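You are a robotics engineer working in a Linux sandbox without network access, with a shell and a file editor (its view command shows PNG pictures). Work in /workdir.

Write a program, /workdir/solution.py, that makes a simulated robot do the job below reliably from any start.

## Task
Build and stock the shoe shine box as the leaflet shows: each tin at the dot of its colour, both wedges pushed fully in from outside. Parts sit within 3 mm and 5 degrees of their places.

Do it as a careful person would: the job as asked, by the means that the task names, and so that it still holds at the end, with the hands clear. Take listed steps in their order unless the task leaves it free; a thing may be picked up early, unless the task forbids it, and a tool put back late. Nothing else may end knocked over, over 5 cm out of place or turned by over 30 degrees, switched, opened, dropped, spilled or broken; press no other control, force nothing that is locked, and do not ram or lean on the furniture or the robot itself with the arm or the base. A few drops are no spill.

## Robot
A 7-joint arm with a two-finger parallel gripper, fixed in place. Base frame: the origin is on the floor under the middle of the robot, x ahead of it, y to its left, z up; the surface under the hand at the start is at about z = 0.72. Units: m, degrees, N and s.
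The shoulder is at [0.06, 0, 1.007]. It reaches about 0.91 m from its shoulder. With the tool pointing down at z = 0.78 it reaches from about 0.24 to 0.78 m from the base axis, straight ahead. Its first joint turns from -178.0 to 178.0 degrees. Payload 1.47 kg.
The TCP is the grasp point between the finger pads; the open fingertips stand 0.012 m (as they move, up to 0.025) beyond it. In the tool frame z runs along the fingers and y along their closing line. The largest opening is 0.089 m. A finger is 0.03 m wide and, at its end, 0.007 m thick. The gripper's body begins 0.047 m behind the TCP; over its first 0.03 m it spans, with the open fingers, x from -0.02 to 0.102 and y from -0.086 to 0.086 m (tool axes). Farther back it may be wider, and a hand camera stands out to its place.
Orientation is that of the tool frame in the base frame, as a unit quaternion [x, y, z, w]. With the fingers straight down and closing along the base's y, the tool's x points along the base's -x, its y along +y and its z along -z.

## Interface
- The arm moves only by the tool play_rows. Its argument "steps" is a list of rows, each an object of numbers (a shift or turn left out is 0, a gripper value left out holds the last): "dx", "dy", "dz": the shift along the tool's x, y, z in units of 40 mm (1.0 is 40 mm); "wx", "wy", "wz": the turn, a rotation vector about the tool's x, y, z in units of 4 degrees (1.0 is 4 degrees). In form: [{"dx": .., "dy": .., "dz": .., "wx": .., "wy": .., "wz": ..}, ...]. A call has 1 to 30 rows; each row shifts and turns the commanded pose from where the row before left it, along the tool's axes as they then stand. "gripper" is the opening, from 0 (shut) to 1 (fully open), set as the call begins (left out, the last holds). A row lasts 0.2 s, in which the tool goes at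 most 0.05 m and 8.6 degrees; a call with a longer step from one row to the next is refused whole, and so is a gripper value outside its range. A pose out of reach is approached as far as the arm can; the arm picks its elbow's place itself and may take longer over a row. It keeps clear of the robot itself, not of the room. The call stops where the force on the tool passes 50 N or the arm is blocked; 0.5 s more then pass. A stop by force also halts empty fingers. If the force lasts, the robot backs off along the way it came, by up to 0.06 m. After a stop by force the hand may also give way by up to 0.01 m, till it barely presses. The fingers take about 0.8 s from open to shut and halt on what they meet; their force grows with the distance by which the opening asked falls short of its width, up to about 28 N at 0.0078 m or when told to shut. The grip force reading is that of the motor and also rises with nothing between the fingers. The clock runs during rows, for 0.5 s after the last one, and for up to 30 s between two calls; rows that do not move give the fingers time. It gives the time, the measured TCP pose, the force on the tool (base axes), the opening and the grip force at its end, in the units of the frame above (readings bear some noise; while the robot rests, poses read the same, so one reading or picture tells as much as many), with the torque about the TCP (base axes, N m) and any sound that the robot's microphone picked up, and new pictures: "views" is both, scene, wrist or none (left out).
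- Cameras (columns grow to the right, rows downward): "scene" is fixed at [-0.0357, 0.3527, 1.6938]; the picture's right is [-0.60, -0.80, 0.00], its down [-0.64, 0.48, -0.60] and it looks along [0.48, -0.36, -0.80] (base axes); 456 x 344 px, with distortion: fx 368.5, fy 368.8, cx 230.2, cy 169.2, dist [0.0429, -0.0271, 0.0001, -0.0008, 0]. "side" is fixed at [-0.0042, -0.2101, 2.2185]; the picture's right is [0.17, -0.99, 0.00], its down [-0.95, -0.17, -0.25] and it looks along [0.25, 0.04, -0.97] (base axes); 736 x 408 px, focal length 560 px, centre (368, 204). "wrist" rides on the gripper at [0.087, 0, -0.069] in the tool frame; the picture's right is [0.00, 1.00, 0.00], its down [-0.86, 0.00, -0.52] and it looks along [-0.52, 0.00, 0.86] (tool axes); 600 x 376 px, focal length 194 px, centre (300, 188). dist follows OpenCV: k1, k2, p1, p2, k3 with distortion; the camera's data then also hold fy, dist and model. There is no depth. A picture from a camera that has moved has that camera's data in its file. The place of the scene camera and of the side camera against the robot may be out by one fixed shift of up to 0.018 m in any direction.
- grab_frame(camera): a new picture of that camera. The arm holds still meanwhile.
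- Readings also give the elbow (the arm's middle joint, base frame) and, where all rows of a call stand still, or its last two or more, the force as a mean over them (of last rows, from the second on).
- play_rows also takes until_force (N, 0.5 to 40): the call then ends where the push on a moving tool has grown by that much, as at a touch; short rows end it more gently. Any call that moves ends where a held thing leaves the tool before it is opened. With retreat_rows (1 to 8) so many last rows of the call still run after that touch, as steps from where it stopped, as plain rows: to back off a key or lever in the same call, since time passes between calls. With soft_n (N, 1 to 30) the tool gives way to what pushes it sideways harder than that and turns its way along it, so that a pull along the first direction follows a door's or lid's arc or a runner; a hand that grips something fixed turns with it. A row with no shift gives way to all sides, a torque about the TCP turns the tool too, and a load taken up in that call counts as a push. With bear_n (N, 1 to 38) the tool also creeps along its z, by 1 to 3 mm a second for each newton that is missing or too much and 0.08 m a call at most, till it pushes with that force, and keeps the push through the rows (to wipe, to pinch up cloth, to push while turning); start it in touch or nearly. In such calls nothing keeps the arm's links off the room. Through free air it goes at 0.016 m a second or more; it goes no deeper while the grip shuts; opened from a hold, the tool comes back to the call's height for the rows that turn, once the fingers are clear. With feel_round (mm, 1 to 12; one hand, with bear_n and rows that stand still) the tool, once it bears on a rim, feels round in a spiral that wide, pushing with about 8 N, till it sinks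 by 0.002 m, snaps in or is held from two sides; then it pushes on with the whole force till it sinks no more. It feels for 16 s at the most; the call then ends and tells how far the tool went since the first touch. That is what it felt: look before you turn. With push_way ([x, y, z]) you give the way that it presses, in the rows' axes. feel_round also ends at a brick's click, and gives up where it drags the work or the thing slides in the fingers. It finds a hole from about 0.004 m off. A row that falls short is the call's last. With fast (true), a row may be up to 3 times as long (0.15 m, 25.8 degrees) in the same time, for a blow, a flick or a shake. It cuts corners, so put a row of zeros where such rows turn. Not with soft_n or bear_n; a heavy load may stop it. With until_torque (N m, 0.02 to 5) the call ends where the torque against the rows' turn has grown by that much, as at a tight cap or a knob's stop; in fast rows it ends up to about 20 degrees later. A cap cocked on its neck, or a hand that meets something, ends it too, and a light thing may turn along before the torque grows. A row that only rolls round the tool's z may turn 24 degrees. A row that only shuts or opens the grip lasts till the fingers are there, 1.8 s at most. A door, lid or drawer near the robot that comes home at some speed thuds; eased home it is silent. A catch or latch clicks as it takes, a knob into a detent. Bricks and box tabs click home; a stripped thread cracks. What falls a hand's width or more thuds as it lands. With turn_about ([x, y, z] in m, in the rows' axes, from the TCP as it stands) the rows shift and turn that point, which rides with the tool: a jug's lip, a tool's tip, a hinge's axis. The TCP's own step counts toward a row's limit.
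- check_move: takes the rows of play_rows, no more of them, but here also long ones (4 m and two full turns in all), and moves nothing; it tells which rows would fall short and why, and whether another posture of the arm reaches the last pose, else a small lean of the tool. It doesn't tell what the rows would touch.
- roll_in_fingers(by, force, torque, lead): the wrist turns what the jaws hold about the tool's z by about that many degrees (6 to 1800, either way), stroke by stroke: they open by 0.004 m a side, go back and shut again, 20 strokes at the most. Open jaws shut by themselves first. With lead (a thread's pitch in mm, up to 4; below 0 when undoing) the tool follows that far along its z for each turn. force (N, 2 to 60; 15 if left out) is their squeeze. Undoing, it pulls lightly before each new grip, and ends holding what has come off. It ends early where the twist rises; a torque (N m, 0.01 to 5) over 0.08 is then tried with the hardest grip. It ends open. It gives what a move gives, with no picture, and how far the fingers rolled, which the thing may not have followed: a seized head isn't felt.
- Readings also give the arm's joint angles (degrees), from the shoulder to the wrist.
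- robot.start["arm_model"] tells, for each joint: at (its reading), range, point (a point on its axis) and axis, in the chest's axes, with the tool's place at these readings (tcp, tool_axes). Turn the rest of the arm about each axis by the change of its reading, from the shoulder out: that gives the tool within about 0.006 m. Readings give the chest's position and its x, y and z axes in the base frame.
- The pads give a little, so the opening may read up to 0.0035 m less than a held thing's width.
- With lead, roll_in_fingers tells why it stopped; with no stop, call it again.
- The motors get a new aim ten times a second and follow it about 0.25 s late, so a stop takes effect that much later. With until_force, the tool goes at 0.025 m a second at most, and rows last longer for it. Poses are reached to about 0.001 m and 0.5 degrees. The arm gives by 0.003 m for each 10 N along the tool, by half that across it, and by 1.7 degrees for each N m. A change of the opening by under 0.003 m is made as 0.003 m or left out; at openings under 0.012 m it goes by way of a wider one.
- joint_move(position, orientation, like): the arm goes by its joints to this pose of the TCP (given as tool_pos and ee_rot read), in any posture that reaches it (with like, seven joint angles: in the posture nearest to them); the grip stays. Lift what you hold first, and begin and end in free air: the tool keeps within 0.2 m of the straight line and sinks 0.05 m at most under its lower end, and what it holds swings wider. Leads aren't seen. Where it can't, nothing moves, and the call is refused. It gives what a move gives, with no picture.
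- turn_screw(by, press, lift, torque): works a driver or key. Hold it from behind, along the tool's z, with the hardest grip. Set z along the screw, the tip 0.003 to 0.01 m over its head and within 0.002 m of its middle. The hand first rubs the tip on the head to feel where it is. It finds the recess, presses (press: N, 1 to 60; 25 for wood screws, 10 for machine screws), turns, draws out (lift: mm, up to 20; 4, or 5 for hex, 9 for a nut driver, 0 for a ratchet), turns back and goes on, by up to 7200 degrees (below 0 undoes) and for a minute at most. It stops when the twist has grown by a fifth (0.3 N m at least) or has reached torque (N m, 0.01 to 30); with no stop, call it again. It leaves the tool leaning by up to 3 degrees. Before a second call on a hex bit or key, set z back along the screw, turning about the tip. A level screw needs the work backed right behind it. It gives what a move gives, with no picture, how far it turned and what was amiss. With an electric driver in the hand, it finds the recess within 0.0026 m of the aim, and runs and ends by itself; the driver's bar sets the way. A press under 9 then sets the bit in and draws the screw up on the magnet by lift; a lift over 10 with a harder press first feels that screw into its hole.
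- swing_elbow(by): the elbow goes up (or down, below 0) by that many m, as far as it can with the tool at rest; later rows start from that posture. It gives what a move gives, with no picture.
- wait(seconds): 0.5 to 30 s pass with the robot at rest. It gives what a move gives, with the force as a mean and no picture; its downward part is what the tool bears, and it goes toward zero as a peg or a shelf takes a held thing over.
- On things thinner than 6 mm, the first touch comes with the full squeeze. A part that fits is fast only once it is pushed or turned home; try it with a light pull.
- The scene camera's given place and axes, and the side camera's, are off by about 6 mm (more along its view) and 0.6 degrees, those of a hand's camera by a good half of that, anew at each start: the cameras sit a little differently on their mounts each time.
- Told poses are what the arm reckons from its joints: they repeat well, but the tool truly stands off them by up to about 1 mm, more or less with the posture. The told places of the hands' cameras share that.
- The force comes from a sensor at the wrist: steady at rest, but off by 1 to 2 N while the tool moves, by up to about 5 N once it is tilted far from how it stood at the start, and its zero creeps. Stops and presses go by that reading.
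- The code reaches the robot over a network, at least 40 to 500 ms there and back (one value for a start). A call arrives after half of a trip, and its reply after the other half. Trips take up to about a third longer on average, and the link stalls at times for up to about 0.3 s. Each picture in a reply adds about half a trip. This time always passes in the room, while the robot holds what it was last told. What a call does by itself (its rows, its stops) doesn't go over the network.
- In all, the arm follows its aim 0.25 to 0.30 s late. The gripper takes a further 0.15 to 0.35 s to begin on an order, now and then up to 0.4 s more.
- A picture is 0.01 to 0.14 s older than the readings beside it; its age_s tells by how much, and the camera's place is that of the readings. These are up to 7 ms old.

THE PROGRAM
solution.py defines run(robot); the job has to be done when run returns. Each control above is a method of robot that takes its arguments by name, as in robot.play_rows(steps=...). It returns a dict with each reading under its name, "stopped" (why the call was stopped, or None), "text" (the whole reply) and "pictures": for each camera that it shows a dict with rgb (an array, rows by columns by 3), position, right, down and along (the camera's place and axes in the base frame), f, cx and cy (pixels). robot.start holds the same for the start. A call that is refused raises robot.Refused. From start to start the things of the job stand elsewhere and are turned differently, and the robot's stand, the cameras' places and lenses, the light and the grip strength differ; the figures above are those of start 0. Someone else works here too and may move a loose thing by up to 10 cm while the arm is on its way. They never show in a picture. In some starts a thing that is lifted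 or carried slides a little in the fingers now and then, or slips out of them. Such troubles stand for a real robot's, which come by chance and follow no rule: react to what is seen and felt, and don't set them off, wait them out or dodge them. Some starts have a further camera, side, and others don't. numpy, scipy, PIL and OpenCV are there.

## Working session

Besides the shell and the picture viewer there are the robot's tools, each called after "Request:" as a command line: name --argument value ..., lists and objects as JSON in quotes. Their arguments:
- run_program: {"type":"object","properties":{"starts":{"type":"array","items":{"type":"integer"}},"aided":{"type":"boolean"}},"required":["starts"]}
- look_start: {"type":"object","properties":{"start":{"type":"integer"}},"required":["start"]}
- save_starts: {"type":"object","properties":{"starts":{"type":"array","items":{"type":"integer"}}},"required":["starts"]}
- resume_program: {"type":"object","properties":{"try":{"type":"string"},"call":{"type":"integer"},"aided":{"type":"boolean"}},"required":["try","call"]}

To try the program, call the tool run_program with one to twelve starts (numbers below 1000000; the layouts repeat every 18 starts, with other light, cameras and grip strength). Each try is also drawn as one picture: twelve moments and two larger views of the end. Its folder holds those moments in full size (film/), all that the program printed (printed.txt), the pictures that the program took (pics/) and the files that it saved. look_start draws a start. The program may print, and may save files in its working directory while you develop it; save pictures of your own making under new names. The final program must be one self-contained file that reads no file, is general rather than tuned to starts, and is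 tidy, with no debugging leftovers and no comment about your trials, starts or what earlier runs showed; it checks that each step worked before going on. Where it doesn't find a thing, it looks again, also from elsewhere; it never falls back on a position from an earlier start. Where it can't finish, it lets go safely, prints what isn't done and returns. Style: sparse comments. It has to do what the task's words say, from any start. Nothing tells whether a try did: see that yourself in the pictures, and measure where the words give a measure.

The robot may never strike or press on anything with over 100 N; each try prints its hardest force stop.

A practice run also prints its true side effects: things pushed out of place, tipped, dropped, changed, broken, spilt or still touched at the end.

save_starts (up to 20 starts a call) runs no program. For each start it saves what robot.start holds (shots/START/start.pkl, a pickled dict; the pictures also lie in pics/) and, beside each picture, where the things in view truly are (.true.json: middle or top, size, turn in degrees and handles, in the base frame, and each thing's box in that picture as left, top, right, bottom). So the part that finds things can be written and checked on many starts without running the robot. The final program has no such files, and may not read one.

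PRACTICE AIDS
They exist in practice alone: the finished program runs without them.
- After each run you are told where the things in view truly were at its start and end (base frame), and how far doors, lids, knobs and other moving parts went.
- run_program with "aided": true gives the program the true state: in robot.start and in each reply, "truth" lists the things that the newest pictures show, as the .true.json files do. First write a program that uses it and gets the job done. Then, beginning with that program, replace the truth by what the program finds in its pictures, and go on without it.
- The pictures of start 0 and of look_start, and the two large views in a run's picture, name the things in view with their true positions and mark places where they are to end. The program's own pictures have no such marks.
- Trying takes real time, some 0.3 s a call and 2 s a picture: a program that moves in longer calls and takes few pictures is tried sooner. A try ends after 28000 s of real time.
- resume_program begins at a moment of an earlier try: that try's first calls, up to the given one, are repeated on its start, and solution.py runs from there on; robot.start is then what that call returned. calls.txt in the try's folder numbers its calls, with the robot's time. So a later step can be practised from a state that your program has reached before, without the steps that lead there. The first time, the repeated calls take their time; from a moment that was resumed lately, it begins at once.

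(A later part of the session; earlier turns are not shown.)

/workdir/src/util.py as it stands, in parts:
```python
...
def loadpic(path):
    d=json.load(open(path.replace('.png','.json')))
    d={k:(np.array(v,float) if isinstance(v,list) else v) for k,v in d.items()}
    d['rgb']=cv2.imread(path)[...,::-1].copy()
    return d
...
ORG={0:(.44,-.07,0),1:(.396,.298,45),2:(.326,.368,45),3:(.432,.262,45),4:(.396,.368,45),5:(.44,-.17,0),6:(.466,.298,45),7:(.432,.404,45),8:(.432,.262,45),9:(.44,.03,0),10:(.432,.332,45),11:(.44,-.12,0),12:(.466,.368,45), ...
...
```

View /workdir/v/m.png

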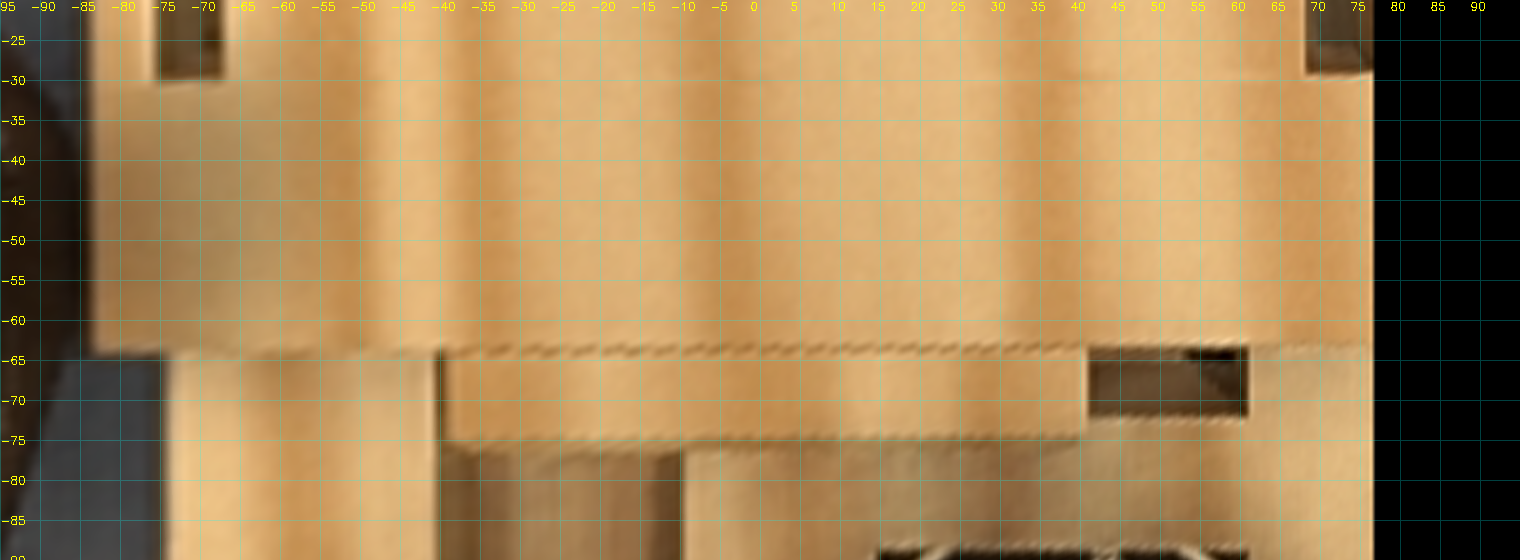

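```bash
cd /workdir; cat > src/a_geom.py <<'E'
"""Builds and stocks the shoe shine box. Shapes are given in mm, everything else in m and degrees."""
import itertools
from functools import lru_cache

import cv2
import numpy as np
from scipy import ndimage
from scipy.optimize import least_squares
from scipy.spatial import ConvexHull
from scipy.spatial.transform import Rotation

MM = 1e-3
X, Y, Z = np.eye(3)


# ---------------------------------------------------------------- poses and shapes

def pose(position=(0, 0, 0), axes=np.eye(3)):
    T = np.eye(4)
    T[:3, :3], T[:3, 3] = axes, position
    return T


def shift(x=0, y=0, z=0):
    return pose((x, y, z))


def turn(axis, degrees):
    return pose(axes=cv2.Rodrigues(np.radians(degrees) * np.asarray(axis, float))[0])


def twist(v):
    return pose(v[:3], cv2.Rodrigues(np.array(v[3:6], float))[0])


def inv(T):
    return pose(-T[:3, :3].T @ T[:3, 3], T[:3, :3].T)


def apply(T, points):
    return np.asarray(points) @ T[:3, :3].T + T[:3, 3]


def unit(v):
    return v / (np.linalg.norm(v, axis=-1, keepdims=True) + 1e-12)


def angle(a, b):
    return np.degrees(np.arccos(np.clip(unit(a) @ unit(b), -1, 1)))


def rotvec(T):
    return Rotation.from_matrix(T[:3, :3]).as_rotvec()


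def heading(v):
    return np.degrees(np.arctan2(v[1], v[0]))


def box(xs, ys, zs):
    return np.array(list(itertools.product(xs, ys, zs)), float)


def upright(outline, thickness):
    return np.array([(x, y, z) for x, z in outline for y in (-thickness / 2, thickness / 2)], float)


def slab(outline, zs):
    return np.array([(x, y, z) for x, y in outline for z in zs], float)


def ring(radius, x=0, y=0, n=32):
    a = np.arange(n) * 2 * np.pi / n
    return np.c_[x + radius * np.cos(a), y + radius * np.sin(a)]


def lathe(profile, x=0, y=0, n=32):
    return np.vstack([slab(ring(r, x, y, n), [z]) for r, z in profile])


def rounded(length, width, radius):
    corner = ring(radius, n=16)[:5] + (length / 2 - radius, width / 2 - radius)
    return np.vstack([corner * s for s in itertools.product((1, -1), repeat=2)])


def mirrored(*pieces):
    return [p * (s, 1, 1) for p in pieces for s in (1, -1)]


def spread(a, b, spacing, least=1):
    n = max(least, int(round(np.linalg.norm(b - a) / spacing)))
    return a + (b - a) * ((np.arange(n) + 0.5) / n)[:, None]


class Shape:
    """A union of convex pieces, with sample points on its edges and on its skin."""

    def __init__(self, pieces, colours=None, marks=(), spacing=3.0, grain=6.0, blurred=()):
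        self.pieces = [np.asarray(p, float) * MM for p in pieces]
        hulls = [ConvexHull(p) for p in self.pieces]
        self.planes = [np.unique(h.equations.round(6), axis=0) for h in hulls]
        self.corners = np.vstack([p[h.vertices] for p, h in zip(self.pieces, hulls)])
        self.bounds = np.array([self.corners.min(0), self.corners.max(0)])
        self.centre = self.bounds.mean(0)
        self.radius = np.linalg.norm(self.corners - self.centre, axis=1).max()
        edges = [self.creases(h, spacing * MM) for i, h in enumerate(hulls) if i not in blurred]
        for outline in marks:
            outline = np.asarray(outline, float) * MM
            for a, b in zip(outline, np.roll(outline, 1, 0)):
                edges.append([np.r_[p, unit(b - a), Z, Z, 1] for p in spread(a, b, spacing * MM)])
        edges = np.vstack([e for e in edges if len(e)])
        self.edge, self.tangent, self.side_a, self.side_b = np.split(edges[:, :12], 4, axis=1)
        self.sharp = edges[:, 12] > 0
        skin = [self.faces(h, grain * MM) for h in hulls]
        self.skin, self.normal = np.split(np.vstack(skin), 2, axis=1)
        self.colour = np.repeat(colours or [""] * len(hulls), [len(s) for s in skin])

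    def distance(self, points):
        return np.min([(points @ p[:, :3].T + p[:, 3]).max(1) for p in self.planes], axis=0)

    def creases(self, hull, spacing):
        rows = []
        for i, (face, neighbours) in enumerate(zip(hull.simplices, hull.neighbors)):
            for k, j in enumerate(neighbours):
                na, nb = hull.equations[[i, j], :3]
                if j > i and na @ nb < 0.9999:
                    a, b = hull.points[np.delete(face, k)]
                    inward = unit(na * (na @ nb) - nb), unit(nb * (na @ nb) - na)
                    rows += [np.r_[p, unit(b - a), na, nb, na @ nb < 0.8, inward[0], inward[1]]
                             for p in spread(a, b, spacing)]
        rows = np.array(rows)
        exposed = [self.distance(rows[:, :3] + 3e-4 * rows[:, t:t + 3] + 1e-4 * rows[:, n:n + 3]) > 0
                   for t, n in ((13, 6), (16, 9))]
        return rows[exposed[0] & exposed[1], :13]

    def faces(self, hull, grain):
        corners = hull.points[hull.simplices]
        area = np.linalg.norm(np.cross(corners[:, 1] - corners[:, 0], corners[:, 2] - corners[:, 0]), axis=1) / 2
        k = np.arange(max(6, int(area.sum() / grain ** 2))) + 0.5
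        face = np.searchsorted(np.cumsum(area), k / len(k) * area.sum())
        a, b = np.sqrt(k * 0.7549 % 1)[:, None], (k * 0.5698 % 1)[:, None]
        points = corners[face, 0] * (1 - a) + corners[face, 1] * a * (1 - b) + corners[face, 2] * a * b
        normals = hull.equations[face, :3]
        return np.c_[points, normals][self.distance(points + 1e-4 * normals) > 0]

    def hides(self, eye, points, slack):
        """Which points lie behind this shape, grown by slack, as seen from the eye."""
        rays = points - eye
        length = np.linalg.norm(rays, axis=1)
        near = np.linalg.norm(np.cross(rays, self.centre - eye), axis=1) < (self.radius + abs(slack)) * length
        hidden = np.zeros(len(points), bool)
        if near.any():
            for planes in self.planes:
                rate = rays[near] @ planes[:, :3].T
                reach = (slack - planes[:, 3] - planes[:, :3] @ eye) / np.where(rate == 0, 1e-12, rate)
                enter = np.where(rate < 0, reach, 0).max(1)
                leave = np.where(rate >= 0, reach, np.inf).min(1)
                hidden[near] |= (enter < leave) & (enter < 1 - (1.5 * MM + max(slack, 0)) / length[near])
        return hidden


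class Body:
    def __init__(self, name, shape, T=None):
        self.name, self.shape, self.T = name, shape, T

    @property
    def centre(self):
        return apply(self.T, self.shape.centre)

    def hides(self, eye, points, slack):
        back = inv(self.T)
        return self.shape.hides(apply(back, eye), apply(back, points), slack)

    def distance(self, points, limit):
        local = apply(inv(self.T), points)
        low, high = self.shape.bounds
        local = local[((local > low - limit) & (local < high + limit)).all(1)]
        return min(limit, self.shape.distance(local).min()) if len(local) else limit
E
cat > src/c_see.py <<'E'


# ---------------------------------------------------------------- seeing

class View:
    """A picture from the hand's camera. The mount's error is shared by all views."""
    mount = np.eye(4)

    def __init__(self, picture, tool, opening):
        self.told = pose(picture["position"], unit(np.array([picture[k] for k in ("right", "down", "along")])).T)
        self.f, self.middle = picture["f"], np.array([picture["cx"], picture["cy"]]) - 0.5
        self.rgb = np.asarray(picture["rgb"])
        self.linear = (self.rgb.astype(np.float32) / 255) ** 2.2
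        self.hand = Body("hand", hand_shape(opening), tool)

    @property
    def T(self):
        return self.told @ View.mount

    @property
    def eye(self):
        return self.T[:3, 3]

    def project(self, points, T=None):
        local = apply(inv(self.T if T is None else T), points)
        return self.middle + self.f * local[..., :2] / np.maximum(local[..., 2:], 1e-3)

    def sample(self, image, pixels):
        pixels = np.asarray(pixels, np.float32)
        return cv2.remap(image, pixels[..., 0], pixels[..., 1], cv2.INTER_LINEAR, borderMode=cv2.BORDER_REPLICATE)

    def shows(self, points, others=(), hand_slack=2 * MM):
        pixels = self.project(points)
        shown = ((pixels > 3) & (pixels < np.array(self.rgb.shape[1::-1]) - 4)).all(1)
        for body, slack in [(self.hand, hand_slack)] + [(b, 0.5 * MM) for b in others]:
            if shown.any():
                shown[shown] = ~body.hides(self.eye, points[shown], slack)
        return shown

    def outline(self, shape, T, others=(), hand_slack=2 * MM):
        """The shape's visible edge points, with their pixels and the normals there."""
        eye = apply(inv(T), self.eye)
        rays = unit(eye - shape.edge)
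        a, b = (rays * shape.side_a).sum(1), (rays * shape.side_b).sum(1)
        index = np.flatnonzero(((a > 0) != (b > 0)) | (shape.sharp & (a > 0.1) & (b > 0.1)))
        index = index[~shape.hides(eye, shape.edge[index], -0.2 * MM)]
        points = apply(T, shape.edge[index])
        shown = self.shows(points, others, hand_slack)
        index, points = index[shown], points[shown]
        pixels = self.project(points)
        along = unit(self.project(points + MM * shape.tangent[index] @ T[:3, :3].T) - pixels)
        return shape.edge[index], pixels, along[:, ::-1] * (1, -1)

    def find_edges(self, pixels, normals, reach):
        """For each pixel, the offset along its normal of the likeliest edge, and that edge's contrast."""
        steps = np.arange(-reach - 1.5, reach + 1.6, 0.5)
        line = pixels[:, None] + steps[:, None] * normals[:, None]
        along = (normals[:, ::-1] * (1, -1))[:, None]
        profile = sum(self.sample(self.linear, line + k * along) for k in (-1, 0, 1)) / 3
        slope = np.linalg.norm(profile[:, 3:] - profile[:, :-3], axis=2)
        contrast = np.linalg.norm((profile[:, 3:] - profile[:, :-3]) / (profile[:, 3:] + profile[:, :-3] + 0.012), axis=2)
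        steps = steps[:-3] + 0.75
        peak = (slope[:, 1:-1] >= slope[:, :-2]) & (slope[:, 1:-1] > slope[:, 2:])
        merit = peak * np.minimum(contrast[:, 1:-1], 0.3) * np.exp(-(steps[1:-1] / reach) ** 2)
        k, row = merit.argmax(1) + 1, np.arange(len(pixels))
        before, top, after = slope[row, k - 1], slope[row, k], slope[row, k + 1]
        offset = steps[k] + 0.25 * np.clip((after - before) / (2 * top - before - after + 1e-9), -1, 1)
        return offset, contrast[row, k] * (merit.max(1) > 0)


def match(view, shape, T, others, reach, hand_slack=2 * MM):
    points, pixels, normals = view.outline(shape, T, others, hand_slack)
    if not len(points):
        return points, pixels, normals, np.zeros(0)
    offset, contrast = view.find_edges(pixels, normals, reach)
    return points, pixels + offset[:, None] * normals, normals, np.clip((contrast - 0.04) / 0.15, 0, 1)


def fit(shape, T, views, loose, others=(), reaches=(6, 4, 2.5, 2), hand_slack=2 * MM, axes=np.eye(3)):
    """Moves the shape till its edges lie on those of the pictures.

    loose says how far it may be off: mm along, and degrees about, the given axes.
    Returns the pose, the share of its edge points that found an edge, and the number of those in view.
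    """
    frame = pose(apply(T, shape.centre), axes)
    local = inv(frame) @ T
    scale = np.r_[np.array(loose[:3]) * MM, np.radians(loose[3:])]
    x = np.zeros(6)

    def placed(x):
        return frame @ twist(x * scale) @ local

    def errors(x):
        T = placed(x)
        return np.concatenate([((v.project(apply(T, m[0])) - m[1]) * m[2]).sum(1) for v, m in zip(views, found)])

    for reach in reaches:
        found = [match(v, shape, placed(x), others, reach, hand_slack) for v in views]
        weight = np.concatenate([m[3] for m in found])
        if len(weight) < 8:
            return T, 0.0, len(weight)
        error = errors(x)
        slopes = np.stack([(errors(x + 1e-3 * e) - error) / 1e-3 for e in np.eye(6)], axis=1)
        step = np.zeros(6)
        for width in np.geomspace(reach, reach / 5, 6):
            w = weight / (1 + ((error + slopes @ step) / width) ** 2) ** 2 / max(1, width)
            step = -np.linalg.solve(slopes.T @ (w[:, None] * slopes) + np.eye(6), slopes.T @ (w * error) + x)
        x = x + step
    return placed(x), float(np.mean(weight * np.exp(-(errors(x) / 0.9) ** 2))), len(weight)
E
cat > src/b_shapes.py <<'E'


# ---------------------------------------------------------------- the kit

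TIN_SLOTS = [(33, y) for y in (104, 67, 30, -7)]
POCKETS = {"black brush": (-34, 72), "beige brush": (-34, -36)}
BOTTLE_HOLES = [(36, -55), (36, -102)]
DAUBER_HOLE = (-30, -109)
SPAN = 138


def frame_of(x, y, length, width):
    return [(x + i * length / 2, y + j * width / 2) for i, j in ((1, 1), (-1, 1), (-1, -1), (1, -1))]


CUTOUTS = ([frame_of(x, y, 49.7, 19.4) for x, y in TIN_SLOTS]
           + [frame_of(x, y, 33.6, 97.5) for x, y in POCKETS.values()]
           + [frame_of(0, y, 80.7, 12.6) for y in (SPAN, -SPAN)]
           + [ring(15.5, x, y, 24) for x, y in BOTTLE_HOLES] + [ring(5.4, *DAUBER_HOLE, 12)])
PLATE = Shape([box((-86, 86), (-156, 156), (-22, 0))], ["pine"], [slab(c, [0]) for c in CUTOUTS], 5, 12)
TIN = Shape([lathe([(28, -9), (28, 9)], n=48)[:, [0, 2, 1]]], ["tin"])
DAUBER = Shape([lathe([(5, 0), (5, 66)], n=16), lathe([(9, 66), (11, 69), (11, 80)], n=24),
                lathe([(10, 80), (11, 96)], n=16)], ["pine", "pine", "black"], grain=4, blurred=[2])
BOTTLE = Shape([lathe([(15, 0), (15, 54), (13, 59), (8, 63)]), lathe([(9, 63), (9, 78)])], ["white", "green"], grain=5)
BRUSH_PIECES = [slab(rounded(98, 33, 7), (19, 35)), box((-46, 46), (-13.5, 13.5), (0, 19))]
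BRUSHES = {c: Shape(BRUSH_PIECES, [c, "bristle"], blurred=[1]) for c in ("black", "beige", "red")}
PANEL = Shape([box((-40, 40), (-5.9, 5.9), (0, 14)), box((-84, 84), (-6, 6), (14, 48)),
               box((-67.6, 67.6), (-6, 6), (48, 70)), *mirrored(box((76.4, 84), (-6, 6), (48, 70))),
               upright([(-50, 70), (50, 70), (26, 118), (-26, 118)], 12), box((-15, 15), (-6, 6), (118, 129.6)),
               *mirrored(box((5.6, 15), (-6, 6), (129.6, 141))),
               upright([(-15, 141), (15, 141), (15, 151), (12, 155), (-12, 155), (-15, 151)], 12)],
              ["pine"] * 10, spacing=4, grain=8)
SLAT = Shape([upright([(-158, 12), (158, 12), (158, 34), (154, 38), (-154, 38), (-158, 34)], 8),
              box((-131.5, 131.5), (-4, 4), (0, 12)), *mirrored(box((144.5, 158), (-4, 4), (0, 12)))],
             ["brown"] * 4, spacing=4, grain=8)
BAR = Shape([box((-131.4, 131.4), (-25, 25), (0, 12)),
             *mirrored(box((131.4, 144.6), (15.4, 25), (0, 12)), box((131.4, 144.6), (-25, -15.4), (0, 12)),
                       slab([(144.6, s * 25) for s in (1, -1)] + [p for p in rounded(330, 50, 6) if p[0] > 0], (0, 12)),
                       lathe([(4, 12), (4, 19.5), (2.7, 22)], x=40, n=12))], ["pine"] * 9, spacing=4, grain=9)
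WEDGE = Shape([box((-21, -7), (-7, 7), (0, 20)),
               np.vstack([box([-7], (-5, 5), (0, 10.3)), box([15], (-5, 5), (0, 9.3)), box([21], (-2.5, 2.5), (0.5, 8))])],
              ["brown"] * 2, spacing=2, grain=3)


def finger_reach(opening):
    return np.sqrt(0.055 ** 2 - (opening / 2 - 0.009) ** 2) - 0.030


def hand_shape(opening):
    return hand_at(int(round(opening / MM)))


@lru_cache(None)
def hand_at(opening):
    h, tip = opening / 2, finger_reach(opening * MM) / MM
    finger = [box((-15.5, 15.5), (h, h + 6.5), (tip - 38, tip)), box((-11, 11), (h + 3, h + 12), (tip - 42, tip - 17)),
              np.vstack([box((-17, 17), (h + 1, h + 17), [tip - 41]), box((-12, 12), (h + 6, h + 42), (tip - 59, tip - 68))]),
              np.vstack([box((-12, 12), [h + 42], [tip - 68]), box((-12, 12), (10, 48), [-92]), box((-12, 12), [h + 6], [tip - 60])])]
    housing = [box((-20, 20), (-50, 50), (-112, -47)), lathe([(42, -112), (45, -290)], n=8)]
    camera = [box((64, 104), (-22, 22), (-100, -54)), box((20, 90), (-10, 10), (-140, -95))]
    shape = Shape([f * (1, s, 1) for f in finger for s in (1, -1)] + housing + camera, spacing=7, grain=14)
    shape.planes = shape.planes[:-2]
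    shape.skin = np.vstack([shape.skin, shape.edge, shape.corners])
    return shape
E
cat > src/dev.py <<'E'
import sys,json,glob,os,pickle
sys.path.insert(0,'/workdir/src')
for f in sorted(glob.glob('/workdir/src/[a-h]_*.py')): exec(compile(open(f).read(),f,'exec'))
from util import loadpic,ORG
np.set_printoptions(precision=3,suppress=True,linewidth=170)
CAMT=pose((.0865,0,-.0701),np.array([[0,1,0],[-.8558,0,-.5173],[-.5173,0,.8558]]).T)
def loadview(path,opening=.089):
    c=loadpic(path);T=pose(c['position'],np.c_[c['right'],c['down'],c['along']]);v=View(c,T@inv(CAMT),opening);v.path=path;return v
def draw(v,bodies,s=3,pad=12,others=(),size=None,gamma=.75,full=False):
    im=cv2.resize((255*(v.rgb[...,::-1]/255)**gamma).astype('u1'),None,fx=s,fy=s,interpolation=cv2.INTER_CUBIC);allp=[]
    for b in bodies:
        _,px,_=v.outline(b.shape,b.T,others,0.0005);allp.append(px)
        for p in px:cv2.circle(im,tuple(int(k) for k in np.round(((p+.5)*s-.5)*4)),4,(255,0,255),-1,cv2.LINE_AA,2)
    allp=np.vstack(allp)
    if full or not len(allp):out=im
    else:
        lo=np.maximum((allp.min(0)-pad)*s,0).astype(int);hi=((allp.max(0)+pad)*s).astype(int);out=im[lo[1]:hi[1],lo[0]:hi[0]]
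    out=out[::-1,::-1]
    if size:
        k=min(size[0]/out.shape[1],size[1]/out.shape[0]);out=cv2.resize(out,None,fx=k,fy=k,interpolation=cv2.INTER_AREA)[:size[1],:size[0]]
        out=np.pad(out,((0,size[1]-out.shape[0]),(0,size[0]-out.shape[1]),(0,0)))
    return np.ascontiguousarray(out)
def sheet(ims,cols,out='/workdir/v/m.png'):
    ims=list(ims)
    while len(ims)%cols:ims.append(ims[0]*0)
    cv2.imwrite(out,np.vstack([np.hstack(ims[i:i+cols]) for i in range(0,len(ims),cols)]))
def show(T):return np.r_[T[:3,3]*1e3,Rotation.from_matrix(T[:3,:3]).as_euler('xyz',degrees=True)].round(2)
E
cat > src/t1.py <<'E'
exec(open('/workdir/src/dev.py').read())
import time
e=np.load('v/e1.npy');View.mount=twist(e[:6])
V={os.path.basename(p)[:3]:loadview(p) for p in sorted(glob.glob('runs/005_start0/pics/*wrist.png'))}
O=shift(.44,-.07,.729)
tests=[('plate',PLATE,shift(-.004,0,.022),'004 009 014 021'),('panel',PANEL,shift(.085,.26),'036 039 002 066'),('slat',SLAT,shift(0,.2),'002 021 037 030'),('bar',BAR,shift(.142,0,.008)@turn(Z,90),'027 028 026 011'),
('wedge',WEDGE,shift(-.125,-.268)@turn(Z,90),'050 051 052 057'),('beige',BRUSHES['beige'],shift(-.045,-.365)@turn(Z,-86),'050 052 054 055 057'),('black',BRUSHES['black'],shift(-.115,-.365)@turn(Z,-94),'051 052 054 055 057'),
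('bottle',BOTTLE,shift(.068,-.354),'057 058 044 055'),('dauber',DAUBER,shift(.125,-.36),'057 058 055'),('tin',TIN,shift(.035,.395,.028),'066 067 068 070')]
ims=[]
for n,S,T,ids in tests:
    vs=[V[i] for i in ids.split()];t=time.time()
    F,q,k=fit(S,O@T,vs,[5,5,3,3,3,5]);print(n,show(inv(O)@F),round(q,2),k,len(S.edge),len(S.skin),round(time.time()-t,2))
    if n in('wedge','beige','black','bottle','dauber','tin'):ims+=[draw(v,[Body('',S,F)],6,5,size=(300,330)) for v in vs[:3]]
sheet(ims,6)
E
python3 src/t1.py
```

```text
plate [-4.13  0.35 22.97 -0.02 -0.13 -0.03] 0.95 2046 756 893 0.05
panel [ 86.24 260.71   0.91   0.36  -0.3    0.01] 0.65 642 416 599 0.03
slat [  0.66 200.9    0.8    0.97  -0.1    0.  ] 0.88 896 398 459 0.03
bar [142.71  -0.08   9.12  -0.22  -0.03  89.91] 0.76 1081 660 527 0.05
wedge [-125.62 -268.23   -0.89    2.19    1.5    88.94] 0.69 430 179 276 0.02
beige [ -43.15 -365.19   -1.22    2.5     0.56  -86.21] 0.65 555 268 412 0.04
black [-113.93 -365.61   -1.45    3.17   -0.02  -94.08] 0.6 647 268 412 0.03
bottle [  68.45 -354.23    1.22   -0.3    -0.08    1.57] 0.57 477 1024 313 0.03
dauber [ 125.49 -360.04    3.22   -0.03   -0.27   -0.24] 0.7 246 560 301 0.02
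tin [ 36.13 394.84  27.78   0.61  -0.47  -1.16] 0.67 294 384 224 0.02
```

View /workdir/v/m.png

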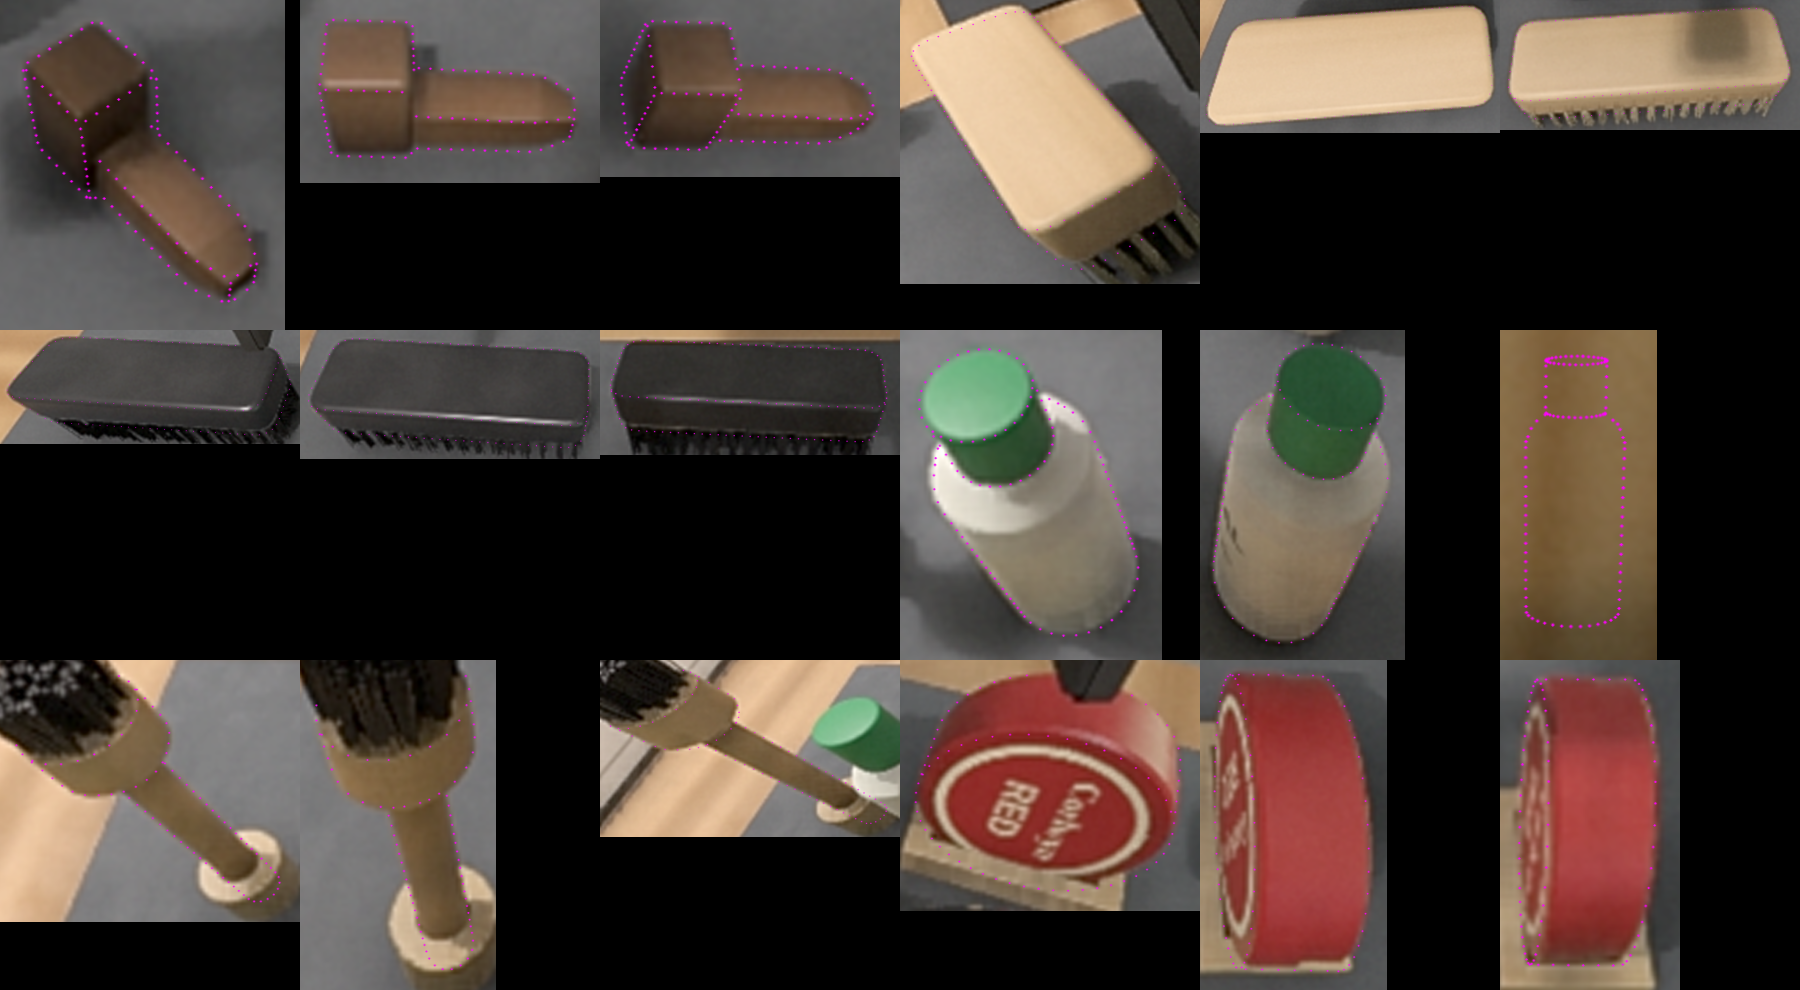

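```bash
cd /workdir; ls; ls src runs; wc -l src/*.py
```

```text
pics
runs
shots
solution.py
src
start0
v
runs:
002_start1
003_start0
004_start0
005_start0
006_start0

src:
a_geom.py
b_shapes.py
c_see.py
cal0.py
cal1.py
dev.py
mont.py
o1.py
t1.py
util.py
x_base.py
x_kin.py
  178 src/a_geom.py
   64 src/b_shapes.py
  109 src/c_see.py
   31 src/cal0.py
   54 src/cal1.py
   27 src/dev.py
   15 src/mont.py
    6 src/o1.py
   14 src/t1.py
   47 src/util.py
   28 src/x_base.py
   40 src/x_kin.py
  613 total
```

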